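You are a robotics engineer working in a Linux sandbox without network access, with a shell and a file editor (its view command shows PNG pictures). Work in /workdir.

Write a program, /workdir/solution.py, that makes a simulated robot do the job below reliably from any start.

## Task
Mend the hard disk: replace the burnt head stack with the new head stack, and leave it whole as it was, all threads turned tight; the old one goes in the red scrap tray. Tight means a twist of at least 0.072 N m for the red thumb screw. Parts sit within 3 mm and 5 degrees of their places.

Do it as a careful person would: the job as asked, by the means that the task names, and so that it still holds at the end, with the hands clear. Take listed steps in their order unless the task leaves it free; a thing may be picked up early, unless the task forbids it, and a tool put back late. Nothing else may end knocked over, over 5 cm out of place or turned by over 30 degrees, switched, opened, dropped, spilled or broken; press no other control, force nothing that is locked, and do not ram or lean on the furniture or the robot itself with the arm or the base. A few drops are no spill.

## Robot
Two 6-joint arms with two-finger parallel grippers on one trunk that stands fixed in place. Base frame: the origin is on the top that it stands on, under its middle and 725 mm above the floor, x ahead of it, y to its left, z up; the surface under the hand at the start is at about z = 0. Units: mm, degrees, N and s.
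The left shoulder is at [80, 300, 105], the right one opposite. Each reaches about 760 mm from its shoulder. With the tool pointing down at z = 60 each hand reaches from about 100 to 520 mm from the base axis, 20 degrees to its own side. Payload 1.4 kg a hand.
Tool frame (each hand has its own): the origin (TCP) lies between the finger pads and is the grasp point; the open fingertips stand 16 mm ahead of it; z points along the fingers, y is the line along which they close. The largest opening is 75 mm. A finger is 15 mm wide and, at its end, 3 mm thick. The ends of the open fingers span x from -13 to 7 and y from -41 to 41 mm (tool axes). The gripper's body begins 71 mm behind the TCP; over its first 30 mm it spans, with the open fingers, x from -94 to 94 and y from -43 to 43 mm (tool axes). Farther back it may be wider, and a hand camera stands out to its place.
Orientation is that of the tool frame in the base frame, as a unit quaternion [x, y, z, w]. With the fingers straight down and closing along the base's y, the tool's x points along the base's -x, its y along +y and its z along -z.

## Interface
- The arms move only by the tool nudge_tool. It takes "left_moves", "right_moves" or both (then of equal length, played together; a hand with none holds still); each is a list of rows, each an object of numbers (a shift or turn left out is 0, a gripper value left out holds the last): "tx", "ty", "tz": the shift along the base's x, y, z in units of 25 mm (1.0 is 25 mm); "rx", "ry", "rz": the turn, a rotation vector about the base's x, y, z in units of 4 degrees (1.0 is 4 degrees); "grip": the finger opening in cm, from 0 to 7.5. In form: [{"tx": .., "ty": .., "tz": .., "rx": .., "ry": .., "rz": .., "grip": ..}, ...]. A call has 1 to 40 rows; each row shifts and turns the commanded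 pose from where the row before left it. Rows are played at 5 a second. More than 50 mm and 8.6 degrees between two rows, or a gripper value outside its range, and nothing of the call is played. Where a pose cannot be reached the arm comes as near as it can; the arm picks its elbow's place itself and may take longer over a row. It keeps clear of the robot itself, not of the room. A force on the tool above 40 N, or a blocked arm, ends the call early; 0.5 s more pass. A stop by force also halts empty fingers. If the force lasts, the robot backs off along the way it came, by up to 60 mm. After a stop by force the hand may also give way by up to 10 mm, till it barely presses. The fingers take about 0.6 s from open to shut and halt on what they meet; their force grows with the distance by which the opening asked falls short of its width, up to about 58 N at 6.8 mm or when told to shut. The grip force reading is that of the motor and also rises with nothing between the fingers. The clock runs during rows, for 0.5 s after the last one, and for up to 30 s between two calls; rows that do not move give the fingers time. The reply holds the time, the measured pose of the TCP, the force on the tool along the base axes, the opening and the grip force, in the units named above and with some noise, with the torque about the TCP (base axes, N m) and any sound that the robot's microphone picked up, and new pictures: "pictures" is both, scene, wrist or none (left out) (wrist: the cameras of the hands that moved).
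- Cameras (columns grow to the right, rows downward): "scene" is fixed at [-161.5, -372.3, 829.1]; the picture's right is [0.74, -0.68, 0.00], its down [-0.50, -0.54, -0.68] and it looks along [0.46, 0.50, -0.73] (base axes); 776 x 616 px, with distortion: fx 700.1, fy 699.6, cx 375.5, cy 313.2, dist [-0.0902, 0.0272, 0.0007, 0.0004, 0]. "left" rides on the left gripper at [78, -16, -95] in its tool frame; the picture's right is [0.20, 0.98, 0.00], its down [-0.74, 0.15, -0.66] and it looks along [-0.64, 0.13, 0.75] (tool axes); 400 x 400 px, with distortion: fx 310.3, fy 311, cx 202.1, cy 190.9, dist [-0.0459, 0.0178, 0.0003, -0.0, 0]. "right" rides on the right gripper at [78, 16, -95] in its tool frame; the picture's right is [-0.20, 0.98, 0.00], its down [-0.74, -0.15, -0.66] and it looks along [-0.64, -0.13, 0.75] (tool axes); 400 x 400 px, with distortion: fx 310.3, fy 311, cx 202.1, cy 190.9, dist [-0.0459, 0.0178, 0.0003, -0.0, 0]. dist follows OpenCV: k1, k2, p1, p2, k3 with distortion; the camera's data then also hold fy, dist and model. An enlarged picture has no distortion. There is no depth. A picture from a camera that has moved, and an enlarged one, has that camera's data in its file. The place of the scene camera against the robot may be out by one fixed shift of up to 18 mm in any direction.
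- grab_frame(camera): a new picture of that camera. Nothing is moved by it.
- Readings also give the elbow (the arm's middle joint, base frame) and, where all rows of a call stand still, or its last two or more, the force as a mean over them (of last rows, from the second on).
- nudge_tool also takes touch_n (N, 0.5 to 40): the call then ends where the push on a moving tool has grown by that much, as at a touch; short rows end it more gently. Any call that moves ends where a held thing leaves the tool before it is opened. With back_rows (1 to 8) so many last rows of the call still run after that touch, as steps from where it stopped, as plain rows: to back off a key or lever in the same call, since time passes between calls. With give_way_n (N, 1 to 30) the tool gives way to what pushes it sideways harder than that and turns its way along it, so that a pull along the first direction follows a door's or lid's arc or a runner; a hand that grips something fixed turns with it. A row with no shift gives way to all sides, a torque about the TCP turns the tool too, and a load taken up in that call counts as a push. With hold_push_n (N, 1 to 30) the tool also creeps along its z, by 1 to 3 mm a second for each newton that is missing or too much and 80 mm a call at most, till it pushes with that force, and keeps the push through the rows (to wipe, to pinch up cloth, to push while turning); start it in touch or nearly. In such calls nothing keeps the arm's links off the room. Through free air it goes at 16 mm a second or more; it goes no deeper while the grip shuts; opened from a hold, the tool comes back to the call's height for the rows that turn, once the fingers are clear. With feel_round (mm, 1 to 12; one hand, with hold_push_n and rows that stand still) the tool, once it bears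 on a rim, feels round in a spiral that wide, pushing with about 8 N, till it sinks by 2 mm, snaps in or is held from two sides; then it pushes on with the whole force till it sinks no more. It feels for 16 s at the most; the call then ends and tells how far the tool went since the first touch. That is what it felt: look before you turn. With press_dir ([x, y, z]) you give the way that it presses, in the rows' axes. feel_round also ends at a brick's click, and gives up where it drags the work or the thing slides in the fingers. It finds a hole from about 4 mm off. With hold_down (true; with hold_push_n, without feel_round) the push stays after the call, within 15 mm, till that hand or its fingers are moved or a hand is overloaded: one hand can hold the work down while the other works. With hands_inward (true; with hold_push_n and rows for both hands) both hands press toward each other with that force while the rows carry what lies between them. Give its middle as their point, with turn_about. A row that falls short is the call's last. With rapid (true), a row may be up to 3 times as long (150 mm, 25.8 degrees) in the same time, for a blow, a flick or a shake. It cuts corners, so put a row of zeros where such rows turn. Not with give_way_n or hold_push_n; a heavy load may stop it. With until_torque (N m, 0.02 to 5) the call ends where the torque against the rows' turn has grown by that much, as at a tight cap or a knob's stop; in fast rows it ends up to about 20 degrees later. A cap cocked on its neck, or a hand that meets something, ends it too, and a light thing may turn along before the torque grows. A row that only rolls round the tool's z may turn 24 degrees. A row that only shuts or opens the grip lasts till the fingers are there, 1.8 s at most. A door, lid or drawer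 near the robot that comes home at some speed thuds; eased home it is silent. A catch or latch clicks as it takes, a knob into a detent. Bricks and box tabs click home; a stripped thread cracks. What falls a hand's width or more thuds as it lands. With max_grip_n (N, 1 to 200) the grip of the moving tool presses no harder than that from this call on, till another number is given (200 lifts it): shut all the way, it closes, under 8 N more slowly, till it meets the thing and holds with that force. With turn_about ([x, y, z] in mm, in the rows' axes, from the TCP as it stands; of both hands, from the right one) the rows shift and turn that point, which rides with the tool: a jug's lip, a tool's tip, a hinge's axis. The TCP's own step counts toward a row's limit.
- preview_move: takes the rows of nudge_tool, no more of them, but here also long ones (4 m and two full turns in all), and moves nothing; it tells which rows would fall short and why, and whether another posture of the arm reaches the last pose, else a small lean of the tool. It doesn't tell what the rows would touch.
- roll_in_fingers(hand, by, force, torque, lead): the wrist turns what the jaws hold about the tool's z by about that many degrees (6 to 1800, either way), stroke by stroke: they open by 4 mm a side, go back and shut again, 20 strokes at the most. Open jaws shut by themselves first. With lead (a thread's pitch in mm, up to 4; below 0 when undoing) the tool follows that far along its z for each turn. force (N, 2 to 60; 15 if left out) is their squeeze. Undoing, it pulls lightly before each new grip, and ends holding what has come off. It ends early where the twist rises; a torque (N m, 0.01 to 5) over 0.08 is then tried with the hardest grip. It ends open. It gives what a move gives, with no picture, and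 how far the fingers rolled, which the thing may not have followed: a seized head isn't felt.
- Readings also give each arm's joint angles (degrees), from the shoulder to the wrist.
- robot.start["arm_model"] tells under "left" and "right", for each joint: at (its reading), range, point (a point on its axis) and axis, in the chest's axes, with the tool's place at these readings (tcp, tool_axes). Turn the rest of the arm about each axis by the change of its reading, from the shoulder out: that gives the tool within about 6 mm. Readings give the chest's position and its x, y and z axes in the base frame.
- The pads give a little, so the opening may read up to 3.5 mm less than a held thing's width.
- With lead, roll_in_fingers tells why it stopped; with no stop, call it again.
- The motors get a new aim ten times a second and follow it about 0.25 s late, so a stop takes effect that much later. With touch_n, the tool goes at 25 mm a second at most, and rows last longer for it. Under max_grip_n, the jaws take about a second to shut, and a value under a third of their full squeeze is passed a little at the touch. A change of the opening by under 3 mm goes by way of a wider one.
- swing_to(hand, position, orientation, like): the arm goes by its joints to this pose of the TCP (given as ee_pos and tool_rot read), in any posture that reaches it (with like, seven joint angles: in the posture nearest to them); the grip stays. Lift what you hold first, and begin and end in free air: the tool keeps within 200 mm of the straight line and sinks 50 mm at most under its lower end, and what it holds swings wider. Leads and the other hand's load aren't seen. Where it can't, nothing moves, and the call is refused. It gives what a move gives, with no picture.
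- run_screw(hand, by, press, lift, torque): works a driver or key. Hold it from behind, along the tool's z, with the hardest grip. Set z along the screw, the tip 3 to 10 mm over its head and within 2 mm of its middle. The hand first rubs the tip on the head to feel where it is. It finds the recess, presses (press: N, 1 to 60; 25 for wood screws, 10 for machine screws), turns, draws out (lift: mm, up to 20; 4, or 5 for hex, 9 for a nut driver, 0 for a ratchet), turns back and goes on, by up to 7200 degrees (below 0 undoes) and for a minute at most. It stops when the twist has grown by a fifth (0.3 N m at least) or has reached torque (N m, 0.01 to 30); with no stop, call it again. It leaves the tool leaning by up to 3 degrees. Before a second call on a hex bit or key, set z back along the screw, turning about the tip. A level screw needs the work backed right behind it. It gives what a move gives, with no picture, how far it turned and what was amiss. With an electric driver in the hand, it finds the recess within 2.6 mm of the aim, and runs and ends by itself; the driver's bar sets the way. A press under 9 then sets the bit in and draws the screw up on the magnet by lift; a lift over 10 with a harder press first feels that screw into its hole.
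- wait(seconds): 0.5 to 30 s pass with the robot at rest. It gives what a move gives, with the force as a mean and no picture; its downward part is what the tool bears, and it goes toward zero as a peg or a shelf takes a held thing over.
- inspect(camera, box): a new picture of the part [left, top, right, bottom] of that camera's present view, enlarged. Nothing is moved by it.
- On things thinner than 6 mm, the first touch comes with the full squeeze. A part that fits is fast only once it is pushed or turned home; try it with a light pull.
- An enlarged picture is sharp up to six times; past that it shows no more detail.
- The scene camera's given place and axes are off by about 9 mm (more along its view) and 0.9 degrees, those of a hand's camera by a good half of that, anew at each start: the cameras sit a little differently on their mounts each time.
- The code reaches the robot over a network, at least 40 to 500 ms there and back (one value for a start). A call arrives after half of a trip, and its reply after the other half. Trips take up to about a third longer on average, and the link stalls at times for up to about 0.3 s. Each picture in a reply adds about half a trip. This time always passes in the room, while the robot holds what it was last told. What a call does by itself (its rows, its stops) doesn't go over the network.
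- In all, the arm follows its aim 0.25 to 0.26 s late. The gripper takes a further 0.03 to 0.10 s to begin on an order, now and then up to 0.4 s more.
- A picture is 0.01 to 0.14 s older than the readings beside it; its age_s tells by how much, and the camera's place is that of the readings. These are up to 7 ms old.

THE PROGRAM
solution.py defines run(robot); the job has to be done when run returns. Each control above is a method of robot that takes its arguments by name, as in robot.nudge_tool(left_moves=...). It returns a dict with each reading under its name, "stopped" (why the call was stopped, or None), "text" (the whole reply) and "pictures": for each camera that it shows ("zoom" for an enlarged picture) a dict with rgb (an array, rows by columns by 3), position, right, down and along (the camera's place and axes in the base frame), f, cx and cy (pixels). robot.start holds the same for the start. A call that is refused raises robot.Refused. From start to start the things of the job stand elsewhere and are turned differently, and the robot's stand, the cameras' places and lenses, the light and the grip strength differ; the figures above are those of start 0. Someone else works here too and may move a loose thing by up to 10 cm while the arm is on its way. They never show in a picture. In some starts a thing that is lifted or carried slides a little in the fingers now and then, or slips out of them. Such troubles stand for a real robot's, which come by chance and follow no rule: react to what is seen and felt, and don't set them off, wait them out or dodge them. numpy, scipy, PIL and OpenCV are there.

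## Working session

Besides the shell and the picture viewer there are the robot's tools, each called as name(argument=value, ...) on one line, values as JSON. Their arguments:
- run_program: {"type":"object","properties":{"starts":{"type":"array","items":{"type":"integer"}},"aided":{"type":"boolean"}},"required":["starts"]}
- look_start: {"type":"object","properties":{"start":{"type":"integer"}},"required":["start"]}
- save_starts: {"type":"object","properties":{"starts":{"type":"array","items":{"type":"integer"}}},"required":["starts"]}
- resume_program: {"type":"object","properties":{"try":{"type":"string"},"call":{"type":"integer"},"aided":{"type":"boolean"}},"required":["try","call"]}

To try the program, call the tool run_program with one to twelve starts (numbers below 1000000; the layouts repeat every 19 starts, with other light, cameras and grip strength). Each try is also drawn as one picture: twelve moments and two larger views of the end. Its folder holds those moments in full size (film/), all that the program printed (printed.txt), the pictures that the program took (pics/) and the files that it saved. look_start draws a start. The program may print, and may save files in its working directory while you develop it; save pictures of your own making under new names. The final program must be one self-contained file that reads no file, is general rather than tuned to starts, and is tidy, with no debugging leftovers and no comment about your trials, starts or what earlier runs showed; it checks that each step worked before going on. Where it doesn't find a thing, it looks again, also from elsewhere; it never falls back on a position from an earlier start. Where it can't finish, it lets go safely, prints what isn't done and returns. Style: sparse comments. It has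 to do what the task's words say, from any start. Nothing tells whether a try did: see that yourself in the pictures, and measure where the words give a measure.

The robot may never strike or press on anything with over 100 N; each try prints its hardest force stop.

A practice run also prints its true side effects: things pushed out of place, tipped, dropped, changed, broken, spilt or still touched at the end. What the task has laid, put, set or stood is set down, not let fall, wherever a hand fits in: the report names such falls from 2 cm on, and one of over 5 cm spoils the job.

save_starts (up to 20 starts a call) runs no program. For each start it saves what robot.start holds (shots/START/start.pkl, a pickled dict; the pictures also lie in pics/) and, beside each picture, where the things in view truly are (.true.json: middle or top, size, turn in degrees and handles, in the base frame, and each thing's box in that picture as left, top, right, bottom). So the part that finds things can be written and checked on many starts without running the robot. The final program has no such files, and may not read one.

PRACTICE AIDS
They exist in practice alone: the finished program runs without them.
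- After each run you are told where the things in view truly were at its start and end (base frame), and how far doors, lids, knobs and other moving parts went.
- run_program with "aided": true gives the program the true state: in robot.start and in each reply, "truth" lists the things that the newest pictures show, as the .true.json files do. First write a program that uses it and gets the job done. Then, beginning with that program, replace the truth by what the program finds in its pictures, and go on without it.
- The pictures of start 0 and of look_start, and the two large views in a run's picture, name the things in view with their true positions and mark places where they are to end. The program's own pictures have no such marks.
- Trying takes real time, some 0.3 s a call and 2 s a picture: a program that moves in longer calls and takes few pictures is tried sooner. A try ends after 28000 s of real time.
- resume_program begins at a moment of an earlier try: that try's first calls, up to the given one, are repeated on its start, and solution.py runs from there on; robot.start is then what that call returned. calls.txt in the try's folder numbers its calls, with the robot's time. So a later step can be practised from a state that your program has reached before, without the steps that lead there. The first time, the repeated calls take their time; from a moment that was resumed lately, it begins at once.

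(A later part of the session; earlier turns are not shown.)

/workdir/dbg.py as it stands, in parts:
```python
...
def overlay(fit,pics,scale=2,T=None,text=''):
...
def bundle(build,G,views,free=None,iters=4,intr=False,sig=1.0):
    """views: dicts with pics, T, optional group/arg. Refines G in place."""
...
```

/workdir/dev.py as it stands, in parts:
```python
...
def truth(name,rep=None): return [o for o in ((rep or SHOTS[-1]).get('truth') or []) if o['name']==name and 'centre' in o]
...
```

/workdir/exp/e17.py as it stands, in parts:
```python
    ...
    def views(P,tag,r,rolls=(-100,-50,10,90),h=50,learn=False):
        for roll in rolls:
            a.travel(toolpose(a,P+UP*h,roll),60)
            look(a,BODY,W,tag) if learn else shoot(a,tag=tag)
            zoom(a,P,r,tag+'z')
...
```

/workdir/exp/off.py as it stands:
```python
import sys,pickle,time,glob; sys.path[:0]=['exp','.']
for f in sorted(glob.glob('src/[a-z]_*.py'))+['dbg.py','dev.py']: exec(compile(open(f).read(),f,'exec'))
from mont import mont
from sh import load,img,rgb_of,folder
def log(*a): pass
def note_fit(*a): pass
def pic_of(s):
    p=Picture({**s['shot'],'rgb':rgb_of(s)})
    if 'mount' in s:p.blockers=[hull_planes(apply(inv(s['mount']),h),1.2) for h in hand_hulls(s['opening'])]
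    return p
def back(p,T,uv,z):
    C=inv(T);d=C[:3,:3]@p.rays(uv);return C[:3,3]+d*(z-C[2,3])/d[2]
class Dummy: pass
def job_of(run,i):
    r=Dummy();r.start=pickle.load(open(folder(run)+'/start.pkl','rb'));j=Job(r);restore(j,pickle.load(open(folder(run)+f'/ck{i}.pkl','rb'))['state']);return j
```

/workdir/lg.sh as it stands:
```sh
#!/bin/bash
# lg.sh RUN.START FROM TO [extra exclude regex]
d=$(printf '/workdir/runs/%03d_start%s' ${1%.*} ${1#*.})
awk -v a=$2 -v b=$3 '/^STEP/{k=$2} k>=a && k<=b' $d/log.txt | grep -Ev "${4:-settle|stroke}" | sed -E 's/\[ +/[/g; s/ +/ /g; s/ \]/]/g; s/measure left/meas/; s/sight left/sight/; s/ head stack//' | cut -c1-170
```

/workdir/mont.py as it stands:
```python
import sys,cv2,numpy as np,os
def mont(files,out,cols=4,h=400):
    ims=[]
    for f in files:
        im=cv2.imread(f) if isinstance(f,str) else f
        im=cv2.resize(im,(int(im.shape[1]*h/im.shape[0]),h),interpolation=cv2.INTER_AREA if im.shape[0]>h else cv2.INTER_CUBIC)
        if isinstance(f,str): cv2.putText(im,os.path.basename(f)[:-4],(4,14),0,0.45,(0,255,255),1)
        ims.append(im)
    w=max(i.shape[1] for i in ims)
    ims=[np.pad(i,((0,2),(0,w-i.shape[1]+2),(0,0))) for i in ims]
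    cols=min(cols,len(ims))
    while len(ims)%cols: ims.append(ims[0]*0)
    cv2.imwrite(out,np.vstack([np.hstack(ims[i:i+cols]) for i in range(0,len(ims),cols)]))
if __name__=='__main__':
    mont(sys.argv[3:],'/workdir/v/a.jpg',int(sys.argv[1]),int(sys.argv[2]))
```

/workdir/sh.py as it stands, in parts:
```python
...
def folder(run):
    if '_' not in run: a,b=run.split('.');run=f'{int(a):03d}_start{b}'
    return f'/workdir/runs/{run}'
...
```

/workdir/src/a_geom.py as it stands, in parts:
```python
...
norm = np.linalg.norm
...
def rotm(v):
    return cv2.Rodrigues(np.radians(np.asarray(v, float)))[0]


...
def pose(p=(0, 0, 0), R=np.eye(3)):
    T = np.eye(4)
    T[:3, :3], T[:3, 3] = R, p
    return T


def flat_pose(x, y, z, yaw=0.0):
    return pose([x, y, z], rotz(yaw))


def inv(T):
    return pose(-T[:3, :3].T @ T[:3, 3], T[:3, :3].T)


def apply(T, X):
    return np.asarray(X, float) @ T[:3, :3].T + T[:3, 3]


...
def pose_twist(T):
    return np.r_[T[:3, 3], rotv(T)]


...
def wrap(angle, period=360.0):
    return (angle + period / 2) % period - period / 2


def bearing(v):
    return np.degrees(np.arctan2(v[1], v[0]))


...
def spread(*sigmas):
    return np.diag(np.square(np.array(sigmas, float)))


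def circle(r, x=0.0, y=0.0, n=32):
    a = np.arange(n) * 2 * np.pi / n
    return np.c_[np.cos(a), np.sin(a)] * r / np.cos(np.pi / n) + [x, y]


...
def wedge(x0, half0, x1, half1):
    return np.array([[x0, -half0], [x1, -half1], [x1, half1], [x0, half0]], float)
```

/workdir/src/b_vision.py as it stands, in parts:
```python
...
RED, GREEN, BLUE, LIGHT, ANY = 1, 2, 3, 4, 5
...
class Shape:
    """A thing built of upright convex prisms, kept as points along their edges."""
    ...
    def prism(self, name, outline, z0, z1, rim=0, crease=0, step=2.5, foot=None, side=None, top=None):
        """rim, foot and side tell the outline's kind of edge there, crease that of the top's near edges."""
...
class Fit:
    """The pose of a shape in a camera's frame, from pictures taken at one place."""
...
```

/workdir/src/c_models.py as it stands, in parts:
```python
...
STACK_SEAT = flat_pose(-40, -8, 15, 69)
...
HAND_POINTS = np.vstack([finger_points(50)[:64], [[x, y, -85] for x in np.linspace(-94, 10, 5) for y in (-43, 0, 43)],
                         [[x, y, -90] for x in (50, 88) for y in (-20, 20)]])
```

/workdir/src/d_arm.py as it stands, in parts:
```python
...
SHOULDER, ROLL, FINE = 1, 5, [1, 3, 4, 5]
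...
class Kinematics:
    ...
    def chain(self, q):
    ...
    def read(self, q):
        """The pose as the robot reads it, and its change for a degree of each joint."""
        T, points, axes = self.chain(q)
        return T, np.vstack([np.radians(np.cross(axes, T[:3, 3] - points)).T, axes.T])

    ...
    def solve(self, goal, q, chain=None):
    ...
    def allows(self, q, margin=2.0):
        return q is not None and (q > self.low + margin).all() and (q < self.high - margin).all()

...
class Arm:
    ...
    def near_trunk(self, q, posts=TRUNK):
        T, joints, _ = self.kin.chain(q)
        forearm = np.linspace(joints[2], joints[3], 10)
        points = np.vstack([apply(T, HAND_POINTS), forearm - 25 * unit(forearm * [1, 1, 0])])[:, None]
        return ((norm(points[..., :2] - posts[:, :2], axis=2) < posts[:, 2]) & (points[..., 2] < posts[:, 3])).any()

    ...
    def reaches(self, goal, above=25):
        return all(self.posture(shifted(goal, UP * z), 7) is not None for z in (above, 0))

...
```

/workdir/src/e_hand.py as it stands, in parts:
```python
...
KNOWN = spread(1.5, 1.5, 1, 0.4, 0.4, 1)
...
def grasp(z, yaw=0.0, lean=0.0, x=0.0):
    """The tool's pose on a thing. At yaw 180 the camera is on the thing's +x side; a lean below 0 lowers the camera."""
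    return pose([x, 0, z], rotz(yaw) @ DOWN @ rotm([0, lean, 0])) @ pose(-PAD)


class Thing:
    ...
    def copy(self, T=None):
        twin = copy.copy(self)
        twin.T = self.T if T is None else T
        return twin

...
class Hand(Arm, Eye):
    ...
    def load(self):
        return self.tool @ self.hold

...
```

```bash
cd /workdir && sed -n 60,62p runs/024_start11/calls.txt | cut -c1-400; cat > exp/q5.py <<'E'
exec(open('exp/off.py').read())
for run,cks in (('24.11',(4,5,6)),('24.0',(5,6)),('24.7',(6,13))):
  D=load(run);j=job_of(run,3);k=j.left.kin
  for ck in cks:
    C=pickle.load(open(folder(run)+f'/ck{ck}.pkl','rb'));S=C['state']['left'];print(run,ck,'seen drift',-S['lead'].mean(0))
    for dec in (6,3,2):
        T=k.home.copy()
        for name,kw,r in D['rec'][:C['calls']]:
            if name=='swing_to' and kw['hand']=='left':T=pose(kw['position'],Rotation.from_quat(kw['orientation']).as_matrix())
            for row in kw.get('left_moves',[]):
                s=np.round([row.get(c,0) for c in ('tx','ty','tz','rx','ry','rz')],dec);T=pose(T[:3,3]+25*s[:3],rotm(4*s[3:])@T[:3,:3])
        print('   ',dec,k.solve(T,S['aim'],k.read)-S['aim'])
E
python3 exp/q5.py
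```

```text
60 93.7 s nudge_tool
61 93.7 s inspect
62 97.5 s nudge_tool
24.11 4 seen drift [0.1  0.14 0.16 0.18 0.07 0.13]
    6 [ 0. -0.  0. -0.  0.  0.]
    3 [-0.    0.07 -0.16  0.14  0.03 -0.08]
    2 [-0.83  2.39 -2.93  0.79  0.24 -0.9 ]
24.11 5 seen drift [0.23 0.32 0.07 0.24 0.03 0.24]
    6 [ 0. -0. -0.  0.  0.  0.]
    3 [ 0.12 -0.05  0.01  0.04  0.11  0.12]
    2 [-0.71  2.82 -3.2   1.57  0.19 -0.87]
24.11 6 seen drift [ 0.34  0.05 -0.26  0.54 -0.33  0.57]
    6 [ 0. -0. -0.  0.  0. -0.]
    3 [ 0.11 -0.05 -0.09  0.18  0.06  0.14]
    2 [ 1.12  1.49 -4.67  3.84  2.51  1.4 ]
24.0 5 seen drift [-0.15  0.41 -0.04 -0.07  0.17 -0.11]
    6 [-0. -0.  0.  0.  0. -0.]
    3 [-0.02 -0.1   0.06  0.02  0.06  0.09]
    2 [ 1.55  0.18 -2.32  2.08  1.71  4.1 ]
24.0 6 seen drift [-0.27  0.46 -0.01 -0.13  0.15 -0.17]
    6 [-0. -0. -0.  0. -0. -0.]
    3 [-0.04 -0.02 -0.1   0.08  0.05  0.1 ]
    2 [ 1.04 -0.6  -1.59  1.7   1.35  5.  ]
24.7 6 seen drift [-0.2   0.13  0.33 -0.42  0.14 -0.03]
    6 [ 0.  0. -0.  0.  0.  0.]
    3 [ 0.23  0.54 -0.54  0.15  0.07  0.18]
    2 [ 0.82  1.31 -4.4   3.75  0.31  1.58]
24.7 13 seen drift [-0.09  0.58 -0.06  0.1   0.04 -0.09]
    6 [-0. -0.  0. -0.  0. -0.]
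    3 [ 0.04 -0.03 -0.01  0.04  0.03  0.03]
    2 [ 0.57 -0.16  0.79 -0.77  0.51  1.11]
```

```bash
cd /workdir && ./lg.sh 24.8 1 1 'settle' | cut -c1-110 | awk 'NR<12 || NR>38'; ./lg.sh 24.17 1 1;  ./lg.sh 24.2 1 1 'settle|meas';  ./lg.sh 24.7 1 1 'settle|meas';  ./lg.sh 24.11 1 1 'settle|meas'; python3 sh.py 4 380 24.8 20 24 26 28 24.17 15p 20 21 14p
```

```text
STEP 1 lay the new ready calls 29 clock None #20
 meas new 0.96 205 [-6.28 -1.5 -3.77 0.45 -0.87 -0.3] #21
 meas screw holder 0.98 165 [0.11 1.79 0.31 0.02 -0.1 -0.36] #22
 meas stand 1.0 69 [-0.39 -1.7 0.4 0.02 -0.01 -0.36] #23
ways 33 [0.31, 0.33, 0.35, 0.44, 0.51] #24
shift left [-2.5 0. 12.3 0. 0. 180.] to [195. 210.] 69.06 #24
 meas new 0.92 169 [-0.84 -0.41 1.76 -0.37 0.85 0.28] #25
 meas new 0.94 164 [0.77 -0.77 -0.42 -0.37 0.16 -0.04] #26
 meas new 0.92 179 [1.02 0.93 0.72 0.39 0.07 0.28] #27
 close new 13.4 32.1 [-2.19 -0.89 12.76] #27
 hold new 0.66 71 [9.61 -2.74 -5.33 -8.23 -40.6 5.96] 12.0 #28
 meas new 0.7 32 [-11.77 -2.03 7. -3.86 -12.62 -6.8] #60
 meas new 0.56 36 [3.95 9.8 -3.75 15.5 15.71 -2.01] #61
 meas new 0.18 15 [-2.79 -0.97 0.25 16.03 34.08 -7.38] #62
 meas new 0.08 14 [-2.1 -1.24 4.54 9.3 -2.72 8.13] #63
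 meas new 0.6 37 [-22.45 -4.38 1.82 -0.69 -0.07 14.54] #64
 meas new 0.31 56 [1.74 13.04 -0.03 -0.23 -0.01 9.41] #65
 spot new [(0.5, [510.0, 365.0]), (0.47, [465.0, 332.0]), (0.47, [432.0, 353.0]), (0.47, [525.0, 366.0]), (0.4
 meas new 0.43 29 [6.81 5.62 -7.29 -5.51 0.54 -0.68] #67
 meas new 0.4 85 [-4.86 7.46 -10.14 38.85 28.72 3.94] #68
 meas new 0.43 88 [-17.29 22.79 -17.56 -11.04 -5.48 -10.61] #69
 meas new 0.31 19 [-8.1 -6.97 -6.49 6.43 -0.22 7.11] #70
 meas new 0.05 12 [2.24 -7.96 0.68 0.14 0.08 5.82] #71
 spot new [(0.55, [528.0, 253.0]), (0.54, [527.0, 214.0]), (0.54, [525.0, 214.0]), (0.5, [493.0, 222.0]), (0.5
 meas new 0.17 17 [-2.72 -6.15 -6.61 -3.92 15.5 -6.38] #73
 meas new 0.4 26 [-2.39 -5.79 -3.45 0.71 45.54 25.31] #74
 meas new 0.3 27 [3.67 -2.54 -0.81 -1.34 17.8 10.94] #75
 meas new 0.44 50 [2.33 7.77 -1.82 -2.72 -9.4 2.51] #76
 meas new 0.74 35 [-15.17 -3.34 2.7 0.83 0.1 -1.35] #77
 meas new 0.22 20 [-11.69 -5.76 2.48 -0.07 0.14 -3.85] #78
 spot new [(0.56, [526.0, 224.0]), (0.55, [525.0, 223.0]), (0.54, [528.0, 262.0]), (0.49, [493.0, 231.0]), (0.
 meas new 0.25 25 [3.31 -3.81 -1.25 2.06 15.24 1.82] #80
 meas new 0.24 24 [3.06 -1.79 0.06 -0.14 16.53 11.76] #81
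 meas new 0.15 14 [-2.31 -7.97 -6.7 -4.53 15.67 -6.99] #82
 meas new 0.29 33 [-10.8 10.31 6.44 17.05 -8.13 -4.9] #83
 meas new 0.34 25 [-0.83 -3.19 -1.78 8.18 1.86 -10.23] #84
 spot new [(0.61, [288.0, 158.0]), (0.58, [328.0, 158.0]), (0.53, [324.0, 231.0]), (0.52, [395.0, 276.0]), (0.
 meas new 0.33 65 [1.88 -3.72 11.85 2.41 6.09 7.16] #86
 meas new 0.3 62 [-2.84 -0.24 -3.69 9.95 8.88 -0.44] #87
 meas new 0.33 18 [6.25 -6.62 8.79 -4.98 32.77 -2.24] #88
 meas new 0.37 79 [2.74 -7.45 -1.58 15.51 -13.35 -5.68] #89
 meas new 0.67 35 [-21.8 -5.18 3.22 0.52 0.08 14.3] #90
 meas new 0.31 30 [-19.32 -9.89 5.43 0.58 0.51 1.96] #91
 spot new [(0.56, [399.0, 256.0]), (0.55, [338.0, 221.0]), (0.55, [288.0, 156.0]), (0.55, [328.0, 156.0]), (0.
 meas new 0.38 41 [2.22 0.47 0.73 -0.31 -0.38 6.63] #93
 meas new 0.15 23 [-12.9 -0.69 10.55 12.23 -10.05 -25.11] #94
 meas new 0.38 74 [-0.11 0.57 6.45 22.57 1.64 -0.07] #95
 meas new 0.31 65 [-0.84 0.21 0.89 0.09 -0.17 4.79] #96
 meas new 0.72 33 [-13.97 -2.24 10.56 -4.75 -2.06 -4.47] #97
 meas screw holder 0.99 148 [-0.35 -0.8 0.12 -0.04 0.12 0.27] #98
 meas stand 0.98 62 [0.63 0.8 0.03 0. -0.03 0.24] #99
ways 21 [0.02, 0.04, 0.13, 0.24, 0.28] #100
shift left [-2.5 0. 12.3 0. 0. 180.] to [195. 210.] 69.06 #100
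 meas new 0.16 28 [-3.93 9.12 1.45 -0.29 -0.67 0.85] #101
FAIL lay the new ready the new head stack is not seen where it was #101
END clock 152.4 cpu 39.54 #101
STEP 1 lay the new ready calls 27 clock None #18
 meas new 0.93 194 [4.98 1.44 0.81 -1. -0.79 0.08] #19
 meas stand 0.95 111 [-1.03 0.4 3.12 -0.06 0.56 -0.36] #20
ways 0 [] #21
FAIL lay the new ready no hand gets at the new head stack #21
 meas new 0.95 197 [0. 0.18 -0.07 0.08 -0.06 -0.09] #22
 meas stand 0.94 107 [0.02 0.23 -0.03 -0.03 -0.12 -0.07] #23
ways 0 [] #24
FAIL lay the new ready no hand gets at the new head stack #24
END clock None cpu 13.62 #24
STEP 1 lay the new ready calls 27 clock None #18
ways 49 [0.09, 0.17, 0.19, 0.21, 0.33] #21
shift left [0. 0. 12. 18.82 -0. 179.01] to [165. 90.] 69.09 #21
 close new 14.1 32.5 [0.55 0.11 12.92] #24
 hold new 0.91 110 [-0.33 0.21 0. -0.18 0.24 0.27] 14.1 #25
 hold new 0.93 113 [0.01 0.04 -0.01 0.01 -0.01 -0.03] 14.1 #26
 down [0.52 -1.68 2.95] #26
STEP 1 lay the new ready calls 30 clock None #21
ways 44 [0.25, 0.31, 0.32, 0.34, 0.36] #24
shift left [0. 0. 12. 18.82 -0. 179.01] to [150. 120.] 69.07 #24
 close new 15.2 34.4 [-2.76 -2.68 14.24] #27
 hold new 0.94 132 [-0.12 -7.09 -1.42 -12.48 -0.17 -3.76] 14.0 #28
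 hold new 0.95 134 [-0.11 -0.11 -0.1 -0.13 0.04 -0.27] 14.0 #29
 down [-0.93 2.15 -0.45] #29
 down [-0.89 1.86 -0.89] #29
STEP 1 lay the new ready calls 27 clock None #18
ways 21 [0.0, 0.02, 0.14, 0.2, 0.27] #21
shift left [-2.5 0. 12.3 0. 0. 180.] to [195. 150.] 67.99 #21
 close new 13.9 32.1 [-3.37 -0.25 12.45] #24
 hold new 0.9 125 [-0.06 -0.1 0.04 0.03 0.06 0.03] 13.9 #25
 hold new 0.98 136 [-0.04 -0.02 -0.08 0.02 0. 0.] 13.9 #26
 down [0.61 -3.91 4.52] #26
```

View /workdir/v/a.jpg

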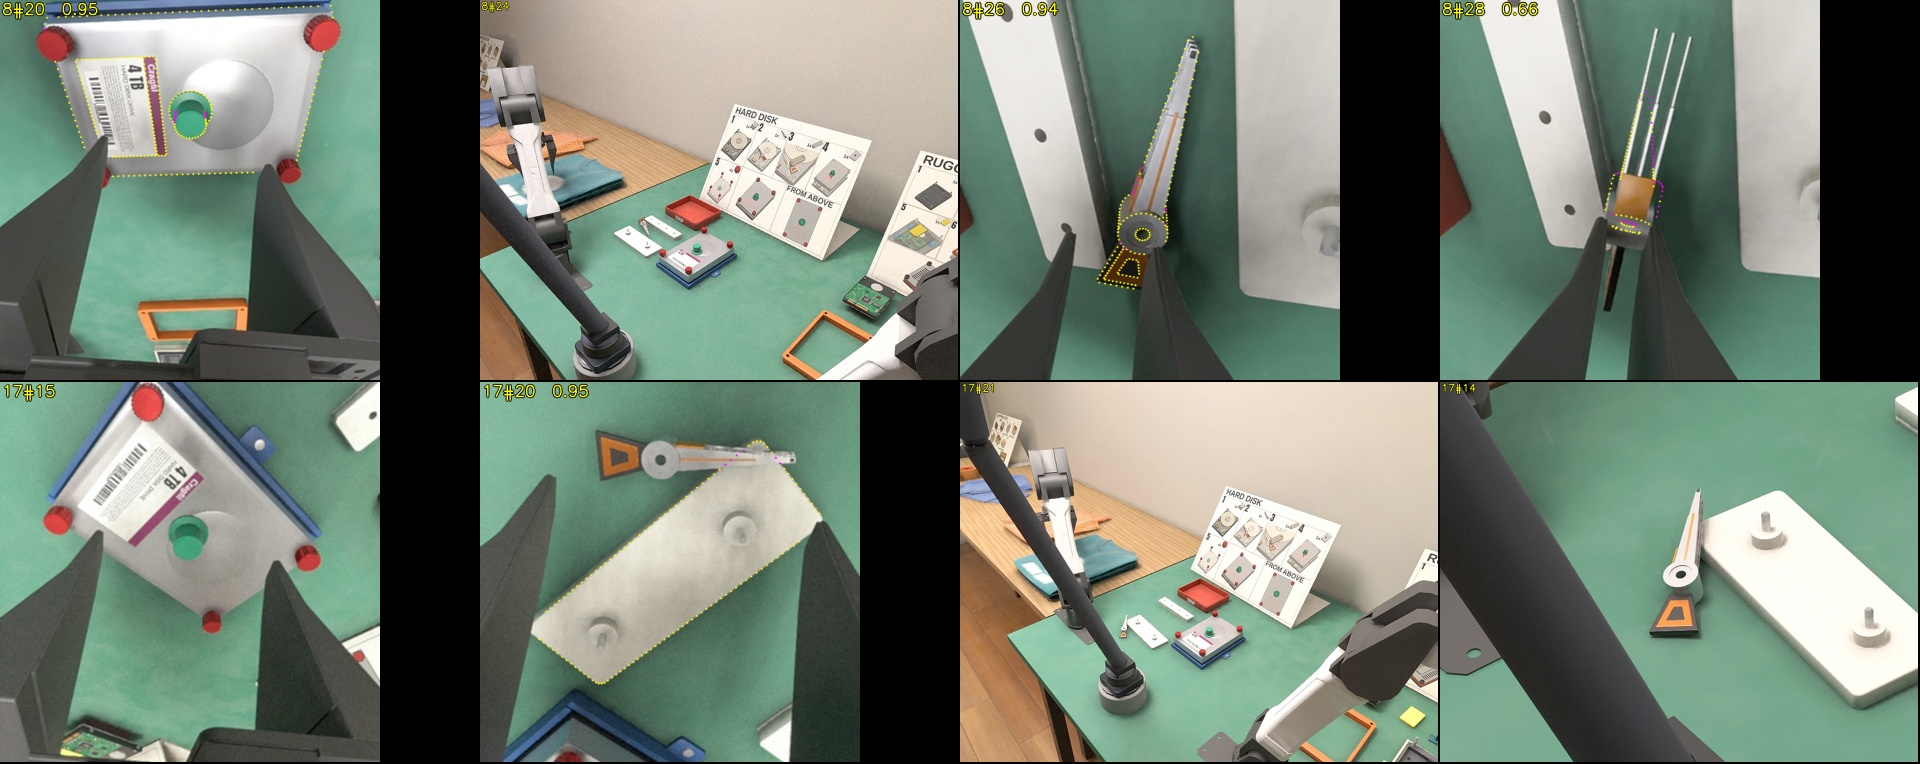

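```bash
cd /workdir && cat > exp/q6.py <<'E'
exec(open('exp/off.py').read())
D=load('24.11')
for i,(k,kw,r) in enumerate(D['rec']):
    if r.get('stopped'):
        for k,kw,r in D['rec'][i-1:i+4]:
            print(k,len(kw.get('left_moves',[])),[r.get('left_'+c) for c in('ee_pos','joint angles','opening','grasp_force','ft_torque')],r.get('clock'))
        print([l for l in D['rec'][i][2]['text'].split('\n') if not l.startswith(('left','right','chest','truth'))])
D=load('24.8')
for i in (21,26,27,28):print(truth('new head stack',D['shots'][i]))
D=load('24.7')
for i in (25,26,27,28):print(truth('new head stack',D['shots'][i]))
E
python3 exp/q6.py; python3 sh.py 4 380 24.8 27 24.7 26 27 28; cat runs/024_start11/printed.txt | head; ls runs/024_start11
```

```text
nudge_tool 4 [[380.4, 81.0, 57.5], [37.8, 28.3, 0.0, 83.6, 73.2, 83.8, -109.1], 27.7, 0.1, [-0.05, -0.07, -0.05]] 926.0
nudge_tool 30 [[387.8, 80.1, 58.6], [33.2, 24.6, 0.0, 88.8, 52.9, 92.9, 16.7], 0.0, 9.0, [0.08, 0.06, 0.03]] 929.1
swing_to 0 [[387.6, 79.5, 59.0], [33.3, 24.6, 0.0, 88.8, 52.7, 92.4, 15.4], 0.0, 9.0, [-0.03, 0.0, -0.07]] 929.9
nudge_tool 1 [[388.0, 79.6, 59.1], [33.1, 24.6, 0.0, 88.8, 52.7, 92.4, 16.0], 6.0, 0.0, [0.0, 0.02, -0.06]] 930.7
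nudge_tool 11 [[390.5, 79.2, 77.9], [33.0, 24.4, 0.0, 84.8, 56.8, 92.4, 16.0], 6.0, 0.1, [0.04, 0.02, 0.04]] 933.5
['clock: 929.1', 'stopped in row 10 (left hand): the held thing left the tool; the commanded pose is now the measured one']
nudge_tool 4 [[377.9, 81.6, 56.1], [36.5, 21.9, 0.0, 93.2, 63.7, 80.5, -109.7], 28.0, 0.1, [-0.02, 0.06, 0.02]] 947.7
nudge_tool 31 [[388.5, 89.9, 54.8], [31.5, 24.3, 0.0, 90.1, 54.0, 95.9, 34.6], 0.0, 20.8, [0.07, 0.09, 0.08]] 951.6
swing_to 0 [[389.1, 90.6, 55.0], [31.4, 24.3, 0.0, 90.1, 53.8, 95.7, 33.2], 0.0, 21.7, [-0.01, 0.01, -0.08]] 952.4
nudge_tool 1 [[389.1, 90.1, 55.0], [31.4, 24.3, 0.0, 90.1, 53.8, 95.9, 33.9], 6.0, 0.0, [0.0, -0.02, -0.06]] 953.4
nudge_tool 11 [[389.4, 91.3, 73.7], [31.2, 23.8, 0.0, 86.5, 58.1, 95.8, 33.8], 6.0, 0.1, [0.0, -0.04, 0.02]] 956.2
['clock: 951.6', 'stopped in row 12 (left hand): the held thing left the tool; the commanded pose is now the measured one']
[{'name': 'new head stack', 'centre': [312.0, 300.0, 9.0], 'size': [78.0, 39.0, 13.0], 'yaw': 88.0, 'tilt': 22, 'foot_top_z': [-6.0, 25.0]}]
[{'name': 'new head stack', 'centre': [312.0, 300.0, 9.0], 'size': [78.0, 39.0, 13.0], 'yaw': 88.0, 'tilt': 22, 'foot_top_z': [-6.0, 25.0]}]
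[{'name': 'new head stack', 'centre': [312.0, 300.0, 10.0], 'size': [78.0, 39.0, 13.0], 'yaw': 88.0, 'tilt': 25, 'foot_top_z': [-7.0, 26.0]}]
[{'name': 'new head stack', 'centre': [308.0, 299.0, 27.0], 'size': [78.0, 39.0, 13.0], 'yaw': 62.0, 'tilt': 110, 'foot_top_z': [-2.0, 56.0]}]
[{'name': 'new head stack', 'centre': [278.0, 132.0, 13.0], 'size': [78.0, 39.0, 13.0], 'yaw': -90.0, 'tilt': 23, 'foot_top_z': [-6.0, 31.0]}]
[{'name': 'new head stack', 'centre': [278.0, 132.0, 13.0], 'size': [78.0, 39.0, 13.0], 'yaw': -90.0, 'tilt': 23, 'foot_top_z': [-6.0, 31.0]}]
[{'name': 'new head stack', 'centre': [274.0, 135.0, 7.0], 'size': [78.0, 39.0, 13.0], 'yaw': -68.0, 'tilt': 0, 'foot_top_z': [0.0, 13.0]}]
[{'name': 'new head stack', 'centre': [279.0, 137.0, 24.0], 'size': [78.0, 39.0, 13.0], 'yaw': -72.0, 'tilt': 12, 'foot_top_z': [12.0, 37.0]}]
Trouble in the step 'take out screw 3': the screw 3 does not go into its place.
Trouble in the step 'take out screw 4': stopped in row 10 (left hand): the held thing left the tool; the commanded pose is now the measured one.
Trouble in the step 'take out screw 4': stopped in row 12 (left hand): the held thing left the tool; the commanded pose is now the measured one.
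Not done: take out screw 4; take off the cover; take off the magnet; put the burnt head stack in the tray; fit the new head stack; fit the magnet; fit the cover; fit and tighten screw 1; fit and tighten screw 2; fit and tighten screw 3; fit and tighten screw 4.
calls.txt
ck0.pkl
ck1.pkl
ck2.pkl
ck3.pkl
ck4.pkl
ck5.pkl
ck6.pkl
film
film.png
log.txt
pics
printed.txt
rec.pkl
solution.py
start.pkl
```

View /workdir/v/a.jpg

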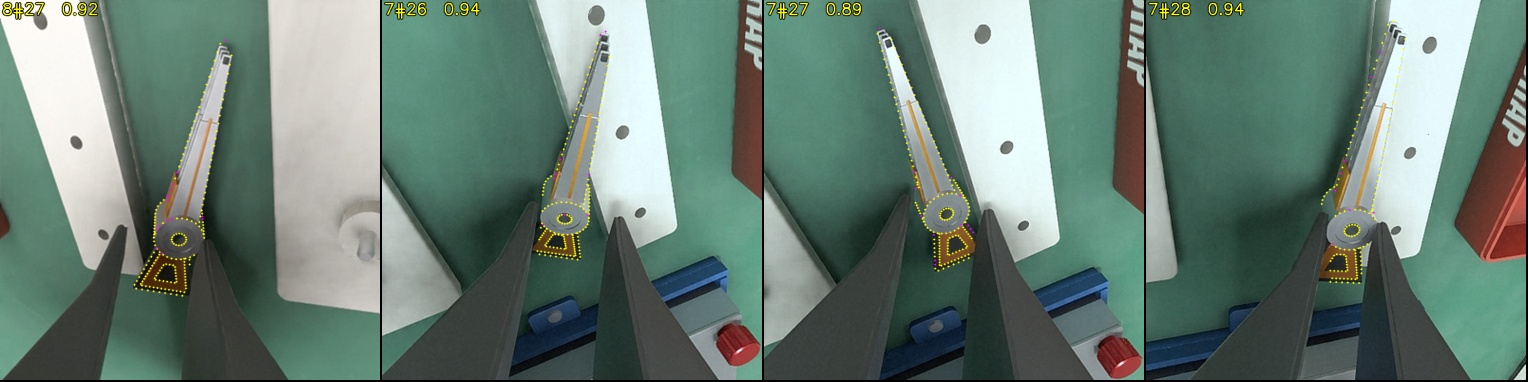

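```bash
cd /workdir && cat > exp/q7.py <<'E'
exec(open('exp/off.py').read())
j=job_of('24.17',1);D=load('24.17');f=[f for f in D['fits'] if f['n']==22][0];j.new.T=D['shots'][22]['cam']@f['T'];print(pose_twist(j.new.T),j.disk.T[:3,3],j.left.foot,j.right.foot)
for h in (j.left,j.right):
  for yaw in (0,180):
    for lean in (36,24,12,0,-12,-24,-36,-48):
        g=j.new.T@grasp(14,yaw,lean);out=bearing(g[:3,3]-h.foot);roll=wrap(bearing(-g[:3,0])-out);turn=np.sign(h.kin.axes[[0,ROLL],2])
        q=h.kin.solve(g,np.array([turn[0]*out,20,95,65,90,turn[1]*roll]))
        if q is None or abs(roll)>140: print(h.side,yaw,lean,'none',round(roll));continue
        P=apply(h.kin.chain(q)[0],HAND_POINTS);d=norm(P[:,:2]-[60,300],axis=1)
        print(h.side,yaw,lean,q.round(),h.kin.allows(q,7),h.near_trunk(q),d.min().round(),P[d.argmin(),2].round(),h.reaches(g))
print(h.kin.low,h.kin.high)
E
python3 exp/q7.py
```

```text
[126.92 190.94   5.56  -0.05 -11.87  46.93] [261.86   7.36   0.  ] [ 60.  299.9  64.1] [  60.  -300.1   64.1]
left 0 36 [ 10. -18. 152.  59.  67.  54.] True True 80.0 107.0 False
left 0 24 [ 22. -30. 152.  59.  76.  69.] True True 78.0 104.0 False
left 0 12 [ 38. -36. 152.  61.  88.  85.] True True 78.0 109.0 False
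left 0 0 [ 56. -35. 150.  64. 101. 103.] True True 77.0 121.0 False
left 0 -12 [ 72. -27. 147.  69. 112. 122.] False True 76.0 140.0 False
left 0 -24 [ 84. -16. 143.  75. 119. 138.] False True 75.0 149.0 False
left 0 -36 [ 92.  -2. 139.  81. 122. 152.] False True 84.0 152.0 False
left 0 -48 [ 97.  12. 134.  88. 123. 164.] False True 100.0 58.0 False
left 180 36 [101.  19. 132.  70. 116. -20.] True True 102.0 27.0 False
left 180 24 [ 99.   6. 137.  65. 112. -27.] True True 97.0 153.0 False
left 180 12 [ 94.  -7. 142.  61. 107. -35.] True True 96.0 145.0 False
left 180 0 [ 87. -19. 146.  59. 100. -45.] True True 87.0 111.0 False
left 180 -12 [ 76. -30. 149.  58.  91. -56.] True True 79.0 110.0 False
left 180 -24 [ 61. -37. 151.  59.  78. -71.] True True 76.0 105.0 False
left 180 -36 [ 43. -36. 151.  62.  64. -89.] True True 77.0 108.0 False
left 180 -48 [  26.  -28.  151.   68.   53. -111.] False True 77.0 102.0 False
right 0 36 none -38
right 0 24 none -37
right 0 12 none -36
right 0 0 [ 83.  63.  28.  82. 100.  36.] False True 73.0 126.0 False
right 0 -12 [ 86.  45.  62.  57. 108.  36.] True True 72.0 139.0 False
right 0 -24 [ 89.  36.  81.  37. 116.  35.] True True 71.0 157.0 False
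right 0 -36 [ 91.  30.  97.  18. 124.  32.] True True 80.0 158.0 False
right 0 -48 [ 94.  27. 110.  -4. 131.  27.] True True 94.0 63.0 False
right 180 36 none 148
right 180 24 none 147
right 180 12 none 146
right 180 0 none 145
right 180 -12 none 144
right 180 -24 none 143
right 180 -36 none 142
right 180 -48 none 141
[-148.  -88.    2.  -88.    2. -118.] [173. 118. 175.  88. 178. 118.]
```

```bash
cd /workdir && cat > exp/geo9.py <<'E'
exec(open('exp/off.py').read())
G=dict(hr=7.45,hz=12.8,br=2.15,aw=4.86,tx=52,ty=.88,a0=2.2,az=10.85,c0=-26.55,cw0=10.05,cw1=4.57,cb=7,cz=7.7,o0=-24.8,ow0=8,o1=-10,ow1=3.9,oz=7.7,i0=-21.3,iw0=3.9,i1=-14,iw1=1.74)
def stk(g,wire):
    shape = Shape().prism("hub", circle(g['hr']), 0, g['hz'], ANY, ANY)
    shape.prism("bore", circle(g['br'], n=16), g['hz'], g['hz'], -LIGHT)
    shape.prism("arms", wedge(5, g['aw'], g['tx'], g['ty']), g['a0'], g['az'], ANY, side=0, step=2)
    shape.prism("coil", wedge(g['c0'], g['cw0'], -6, g['cw1']), g['cb'], g['cz'], ANY, side=0, step=2)
    shape.prism("wire", wedge(g['o0'], g['ow0'], g['o1'], g['ow1']), g['cz'], g['cz'], wire, step=1.3)
    return shape.prism("wire", wedge(g['i0'], g['iw0'], g['i1'], g['iw1']), g['cz'], g['cz'], -wire, step=1.3)
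del G['oz']
D=load('24.7');F={f['n']:f for f in D['fits']};views=[];tight=spread(.1,.1,.05,.1,.1,2)
for i,k,w in ((123,123,LIGHT),(124,123,LIGHT),(131,131,LIGHT),(133,133,LIGHT),(134,134,LIGHT),(104,104,0),(105,105,0),(106,106,0)):
    v=dict(pics=[pic_of(D['shots'][i])],T=F[k]['T']@STACK_SEAT@flat_pose(0,0,0,-1.3 if w else 0),cov=tight,fixed=True,arg=(w,));views.append(v)
def show():
    for v in views[:8]:f=Fit(v['pics'],stk(G,*v['arg']),v['T'],KNOWN*4,coarse=False);print(pose_twist(inv(v['T'])@f.T),round(f.quality,2))
show()
for run,idx in (('24.7',(26,27,28,29,113,115,116,117,118,121,108,111,112)),('24.8',(21,25,26,27)),('24.2',(19,22,23,24,25)),('24.0',(19,21,22,24)),('24.17',(19,))):
    D=load(run);F={f['n']:f for f in D['fits']}
    for i in idx:
        if i in F and 'hub' in F[i]['names'] and 'pivot' not in F[i]['names']: views.append(dict(pics=[pic_of(D['shots'][i])],T=F[i]['T'],arg=(0 if i in (108,111,112) else LIGHT,)))
for k in range(3):bundle(stk,G,views,iters=4,sig=.5)
show();print([round(v['fit'].share,2).item() for v in views])
mont([overlay(v['fit'],v['pics'],3)[0] for v in [views[i] for i in (1,15,17)]],'v/a.jpg',3,560)
E
python3 exp/geo9.py
```

```text
[ 0.12  0.29  0.4  -0.23  0.   -0.17] 0.93
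[ 0.56  0.38  1.   -0.2  -0.17 -0.06] 0.96
[ 1.01  0.43  0.78 -0.01 -0.11  0.08] 0.9
[ 0.92  0.41  0.62  0.1  -0.35  0.17] 0.9
[ 0.66  0.41  0.61  0.18  0.03 -0.21] 0.62
[ 0.27  0.25  0.32  0.02 -0.14  0.52] 0.86
[ 0.45  0.16  0.45 -0.08 -0.3   0.7 ] 0.84
[ 0.26  0.16  0.13  0.02 -0.2   0.63] 0.87
median px 0.202
hr=7.52, hz=12.76, br=2.14, aw=4.91, tx=51.91, ty=0.92, a0=2.17(±0.2), az=10.71(±0.2), c0=-26.57, cw0=10.36, cw1=4.69, cb=7.00(±0.2), cz=7.62, o0=-24.89, ow0=8.16, o1=-10.14, ow1=4.03, i0=-21.54, iw0=3.96, i1=-14.19, iw1=1.73
median px 0.202
hr=7.53, hz=12.75, br=2.14, aw=4.92, tx=51.82, ty=0.93, a0=2.26(±0.2), az=10.74(±0.2), c0=-26.58, cw0=10.36, cw1=4.69, cb=6.94(±0.2), cz=7.61, o0=-24.91, ow0=8.16, o1=-10.15, ow1=4.03, i0=-21.56, iw0=3.96, i1=-14.20, iw1=1.73
median px 0.202
hr=7.53, hz=12.75, br=2.14, aw=4.91, tx=51.82, ty=0.93, a0=2.28(±0.2), az=10.75(±0.2), c0=-26.59, cw0=10.36, cw1=4.69, cb=6.94(±0.2), cz=7.61, o0=-24.91, ow0=8.16, o1=-10.15, ow1=4.03, i0=-21.56, iw0=3.96, i1=-14.21, iw1=1.72
[-0.19  0.24 -0.07 -0.21  0.1  -0.17] 0.93
[ 0.02  0.3   0.21 -0.14  0.02 -0.08] 0.97
[ 0.18  0.35  0.19  0.13 -0.01  0.04] 0.89
[ 0.02  0.31  0.09  0.16 -0.22  0.08] 0.9
[-0.01  0.28  0.07  0.13 -0.14 -0.12] 0.62
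[-0.03  0.18 -0.12 -0.06 -0.09  0.55] 0.86
[-0.04  0.15 -0.14 -0.06 -0.18  0.58] 0.81
[ 0.02  0.19 -0.1   0.01 -0.14  0.52] 0.88
[0.93, 0.98, 0.89, 0.9, 0.62, 0.84, 0.83, 0.87, 0.94, 0.98, 0.95, 0.96, 0.97, 0.98, 0.98, 0.99, 0.94, 0.97, 0.95, 0.97, 0.98, 0.98, 0.92, 0.93, 0.94, 0.9, 0.94, 0.93, 0.91, 0.96, 0.99, 0.96, 0.91]
```

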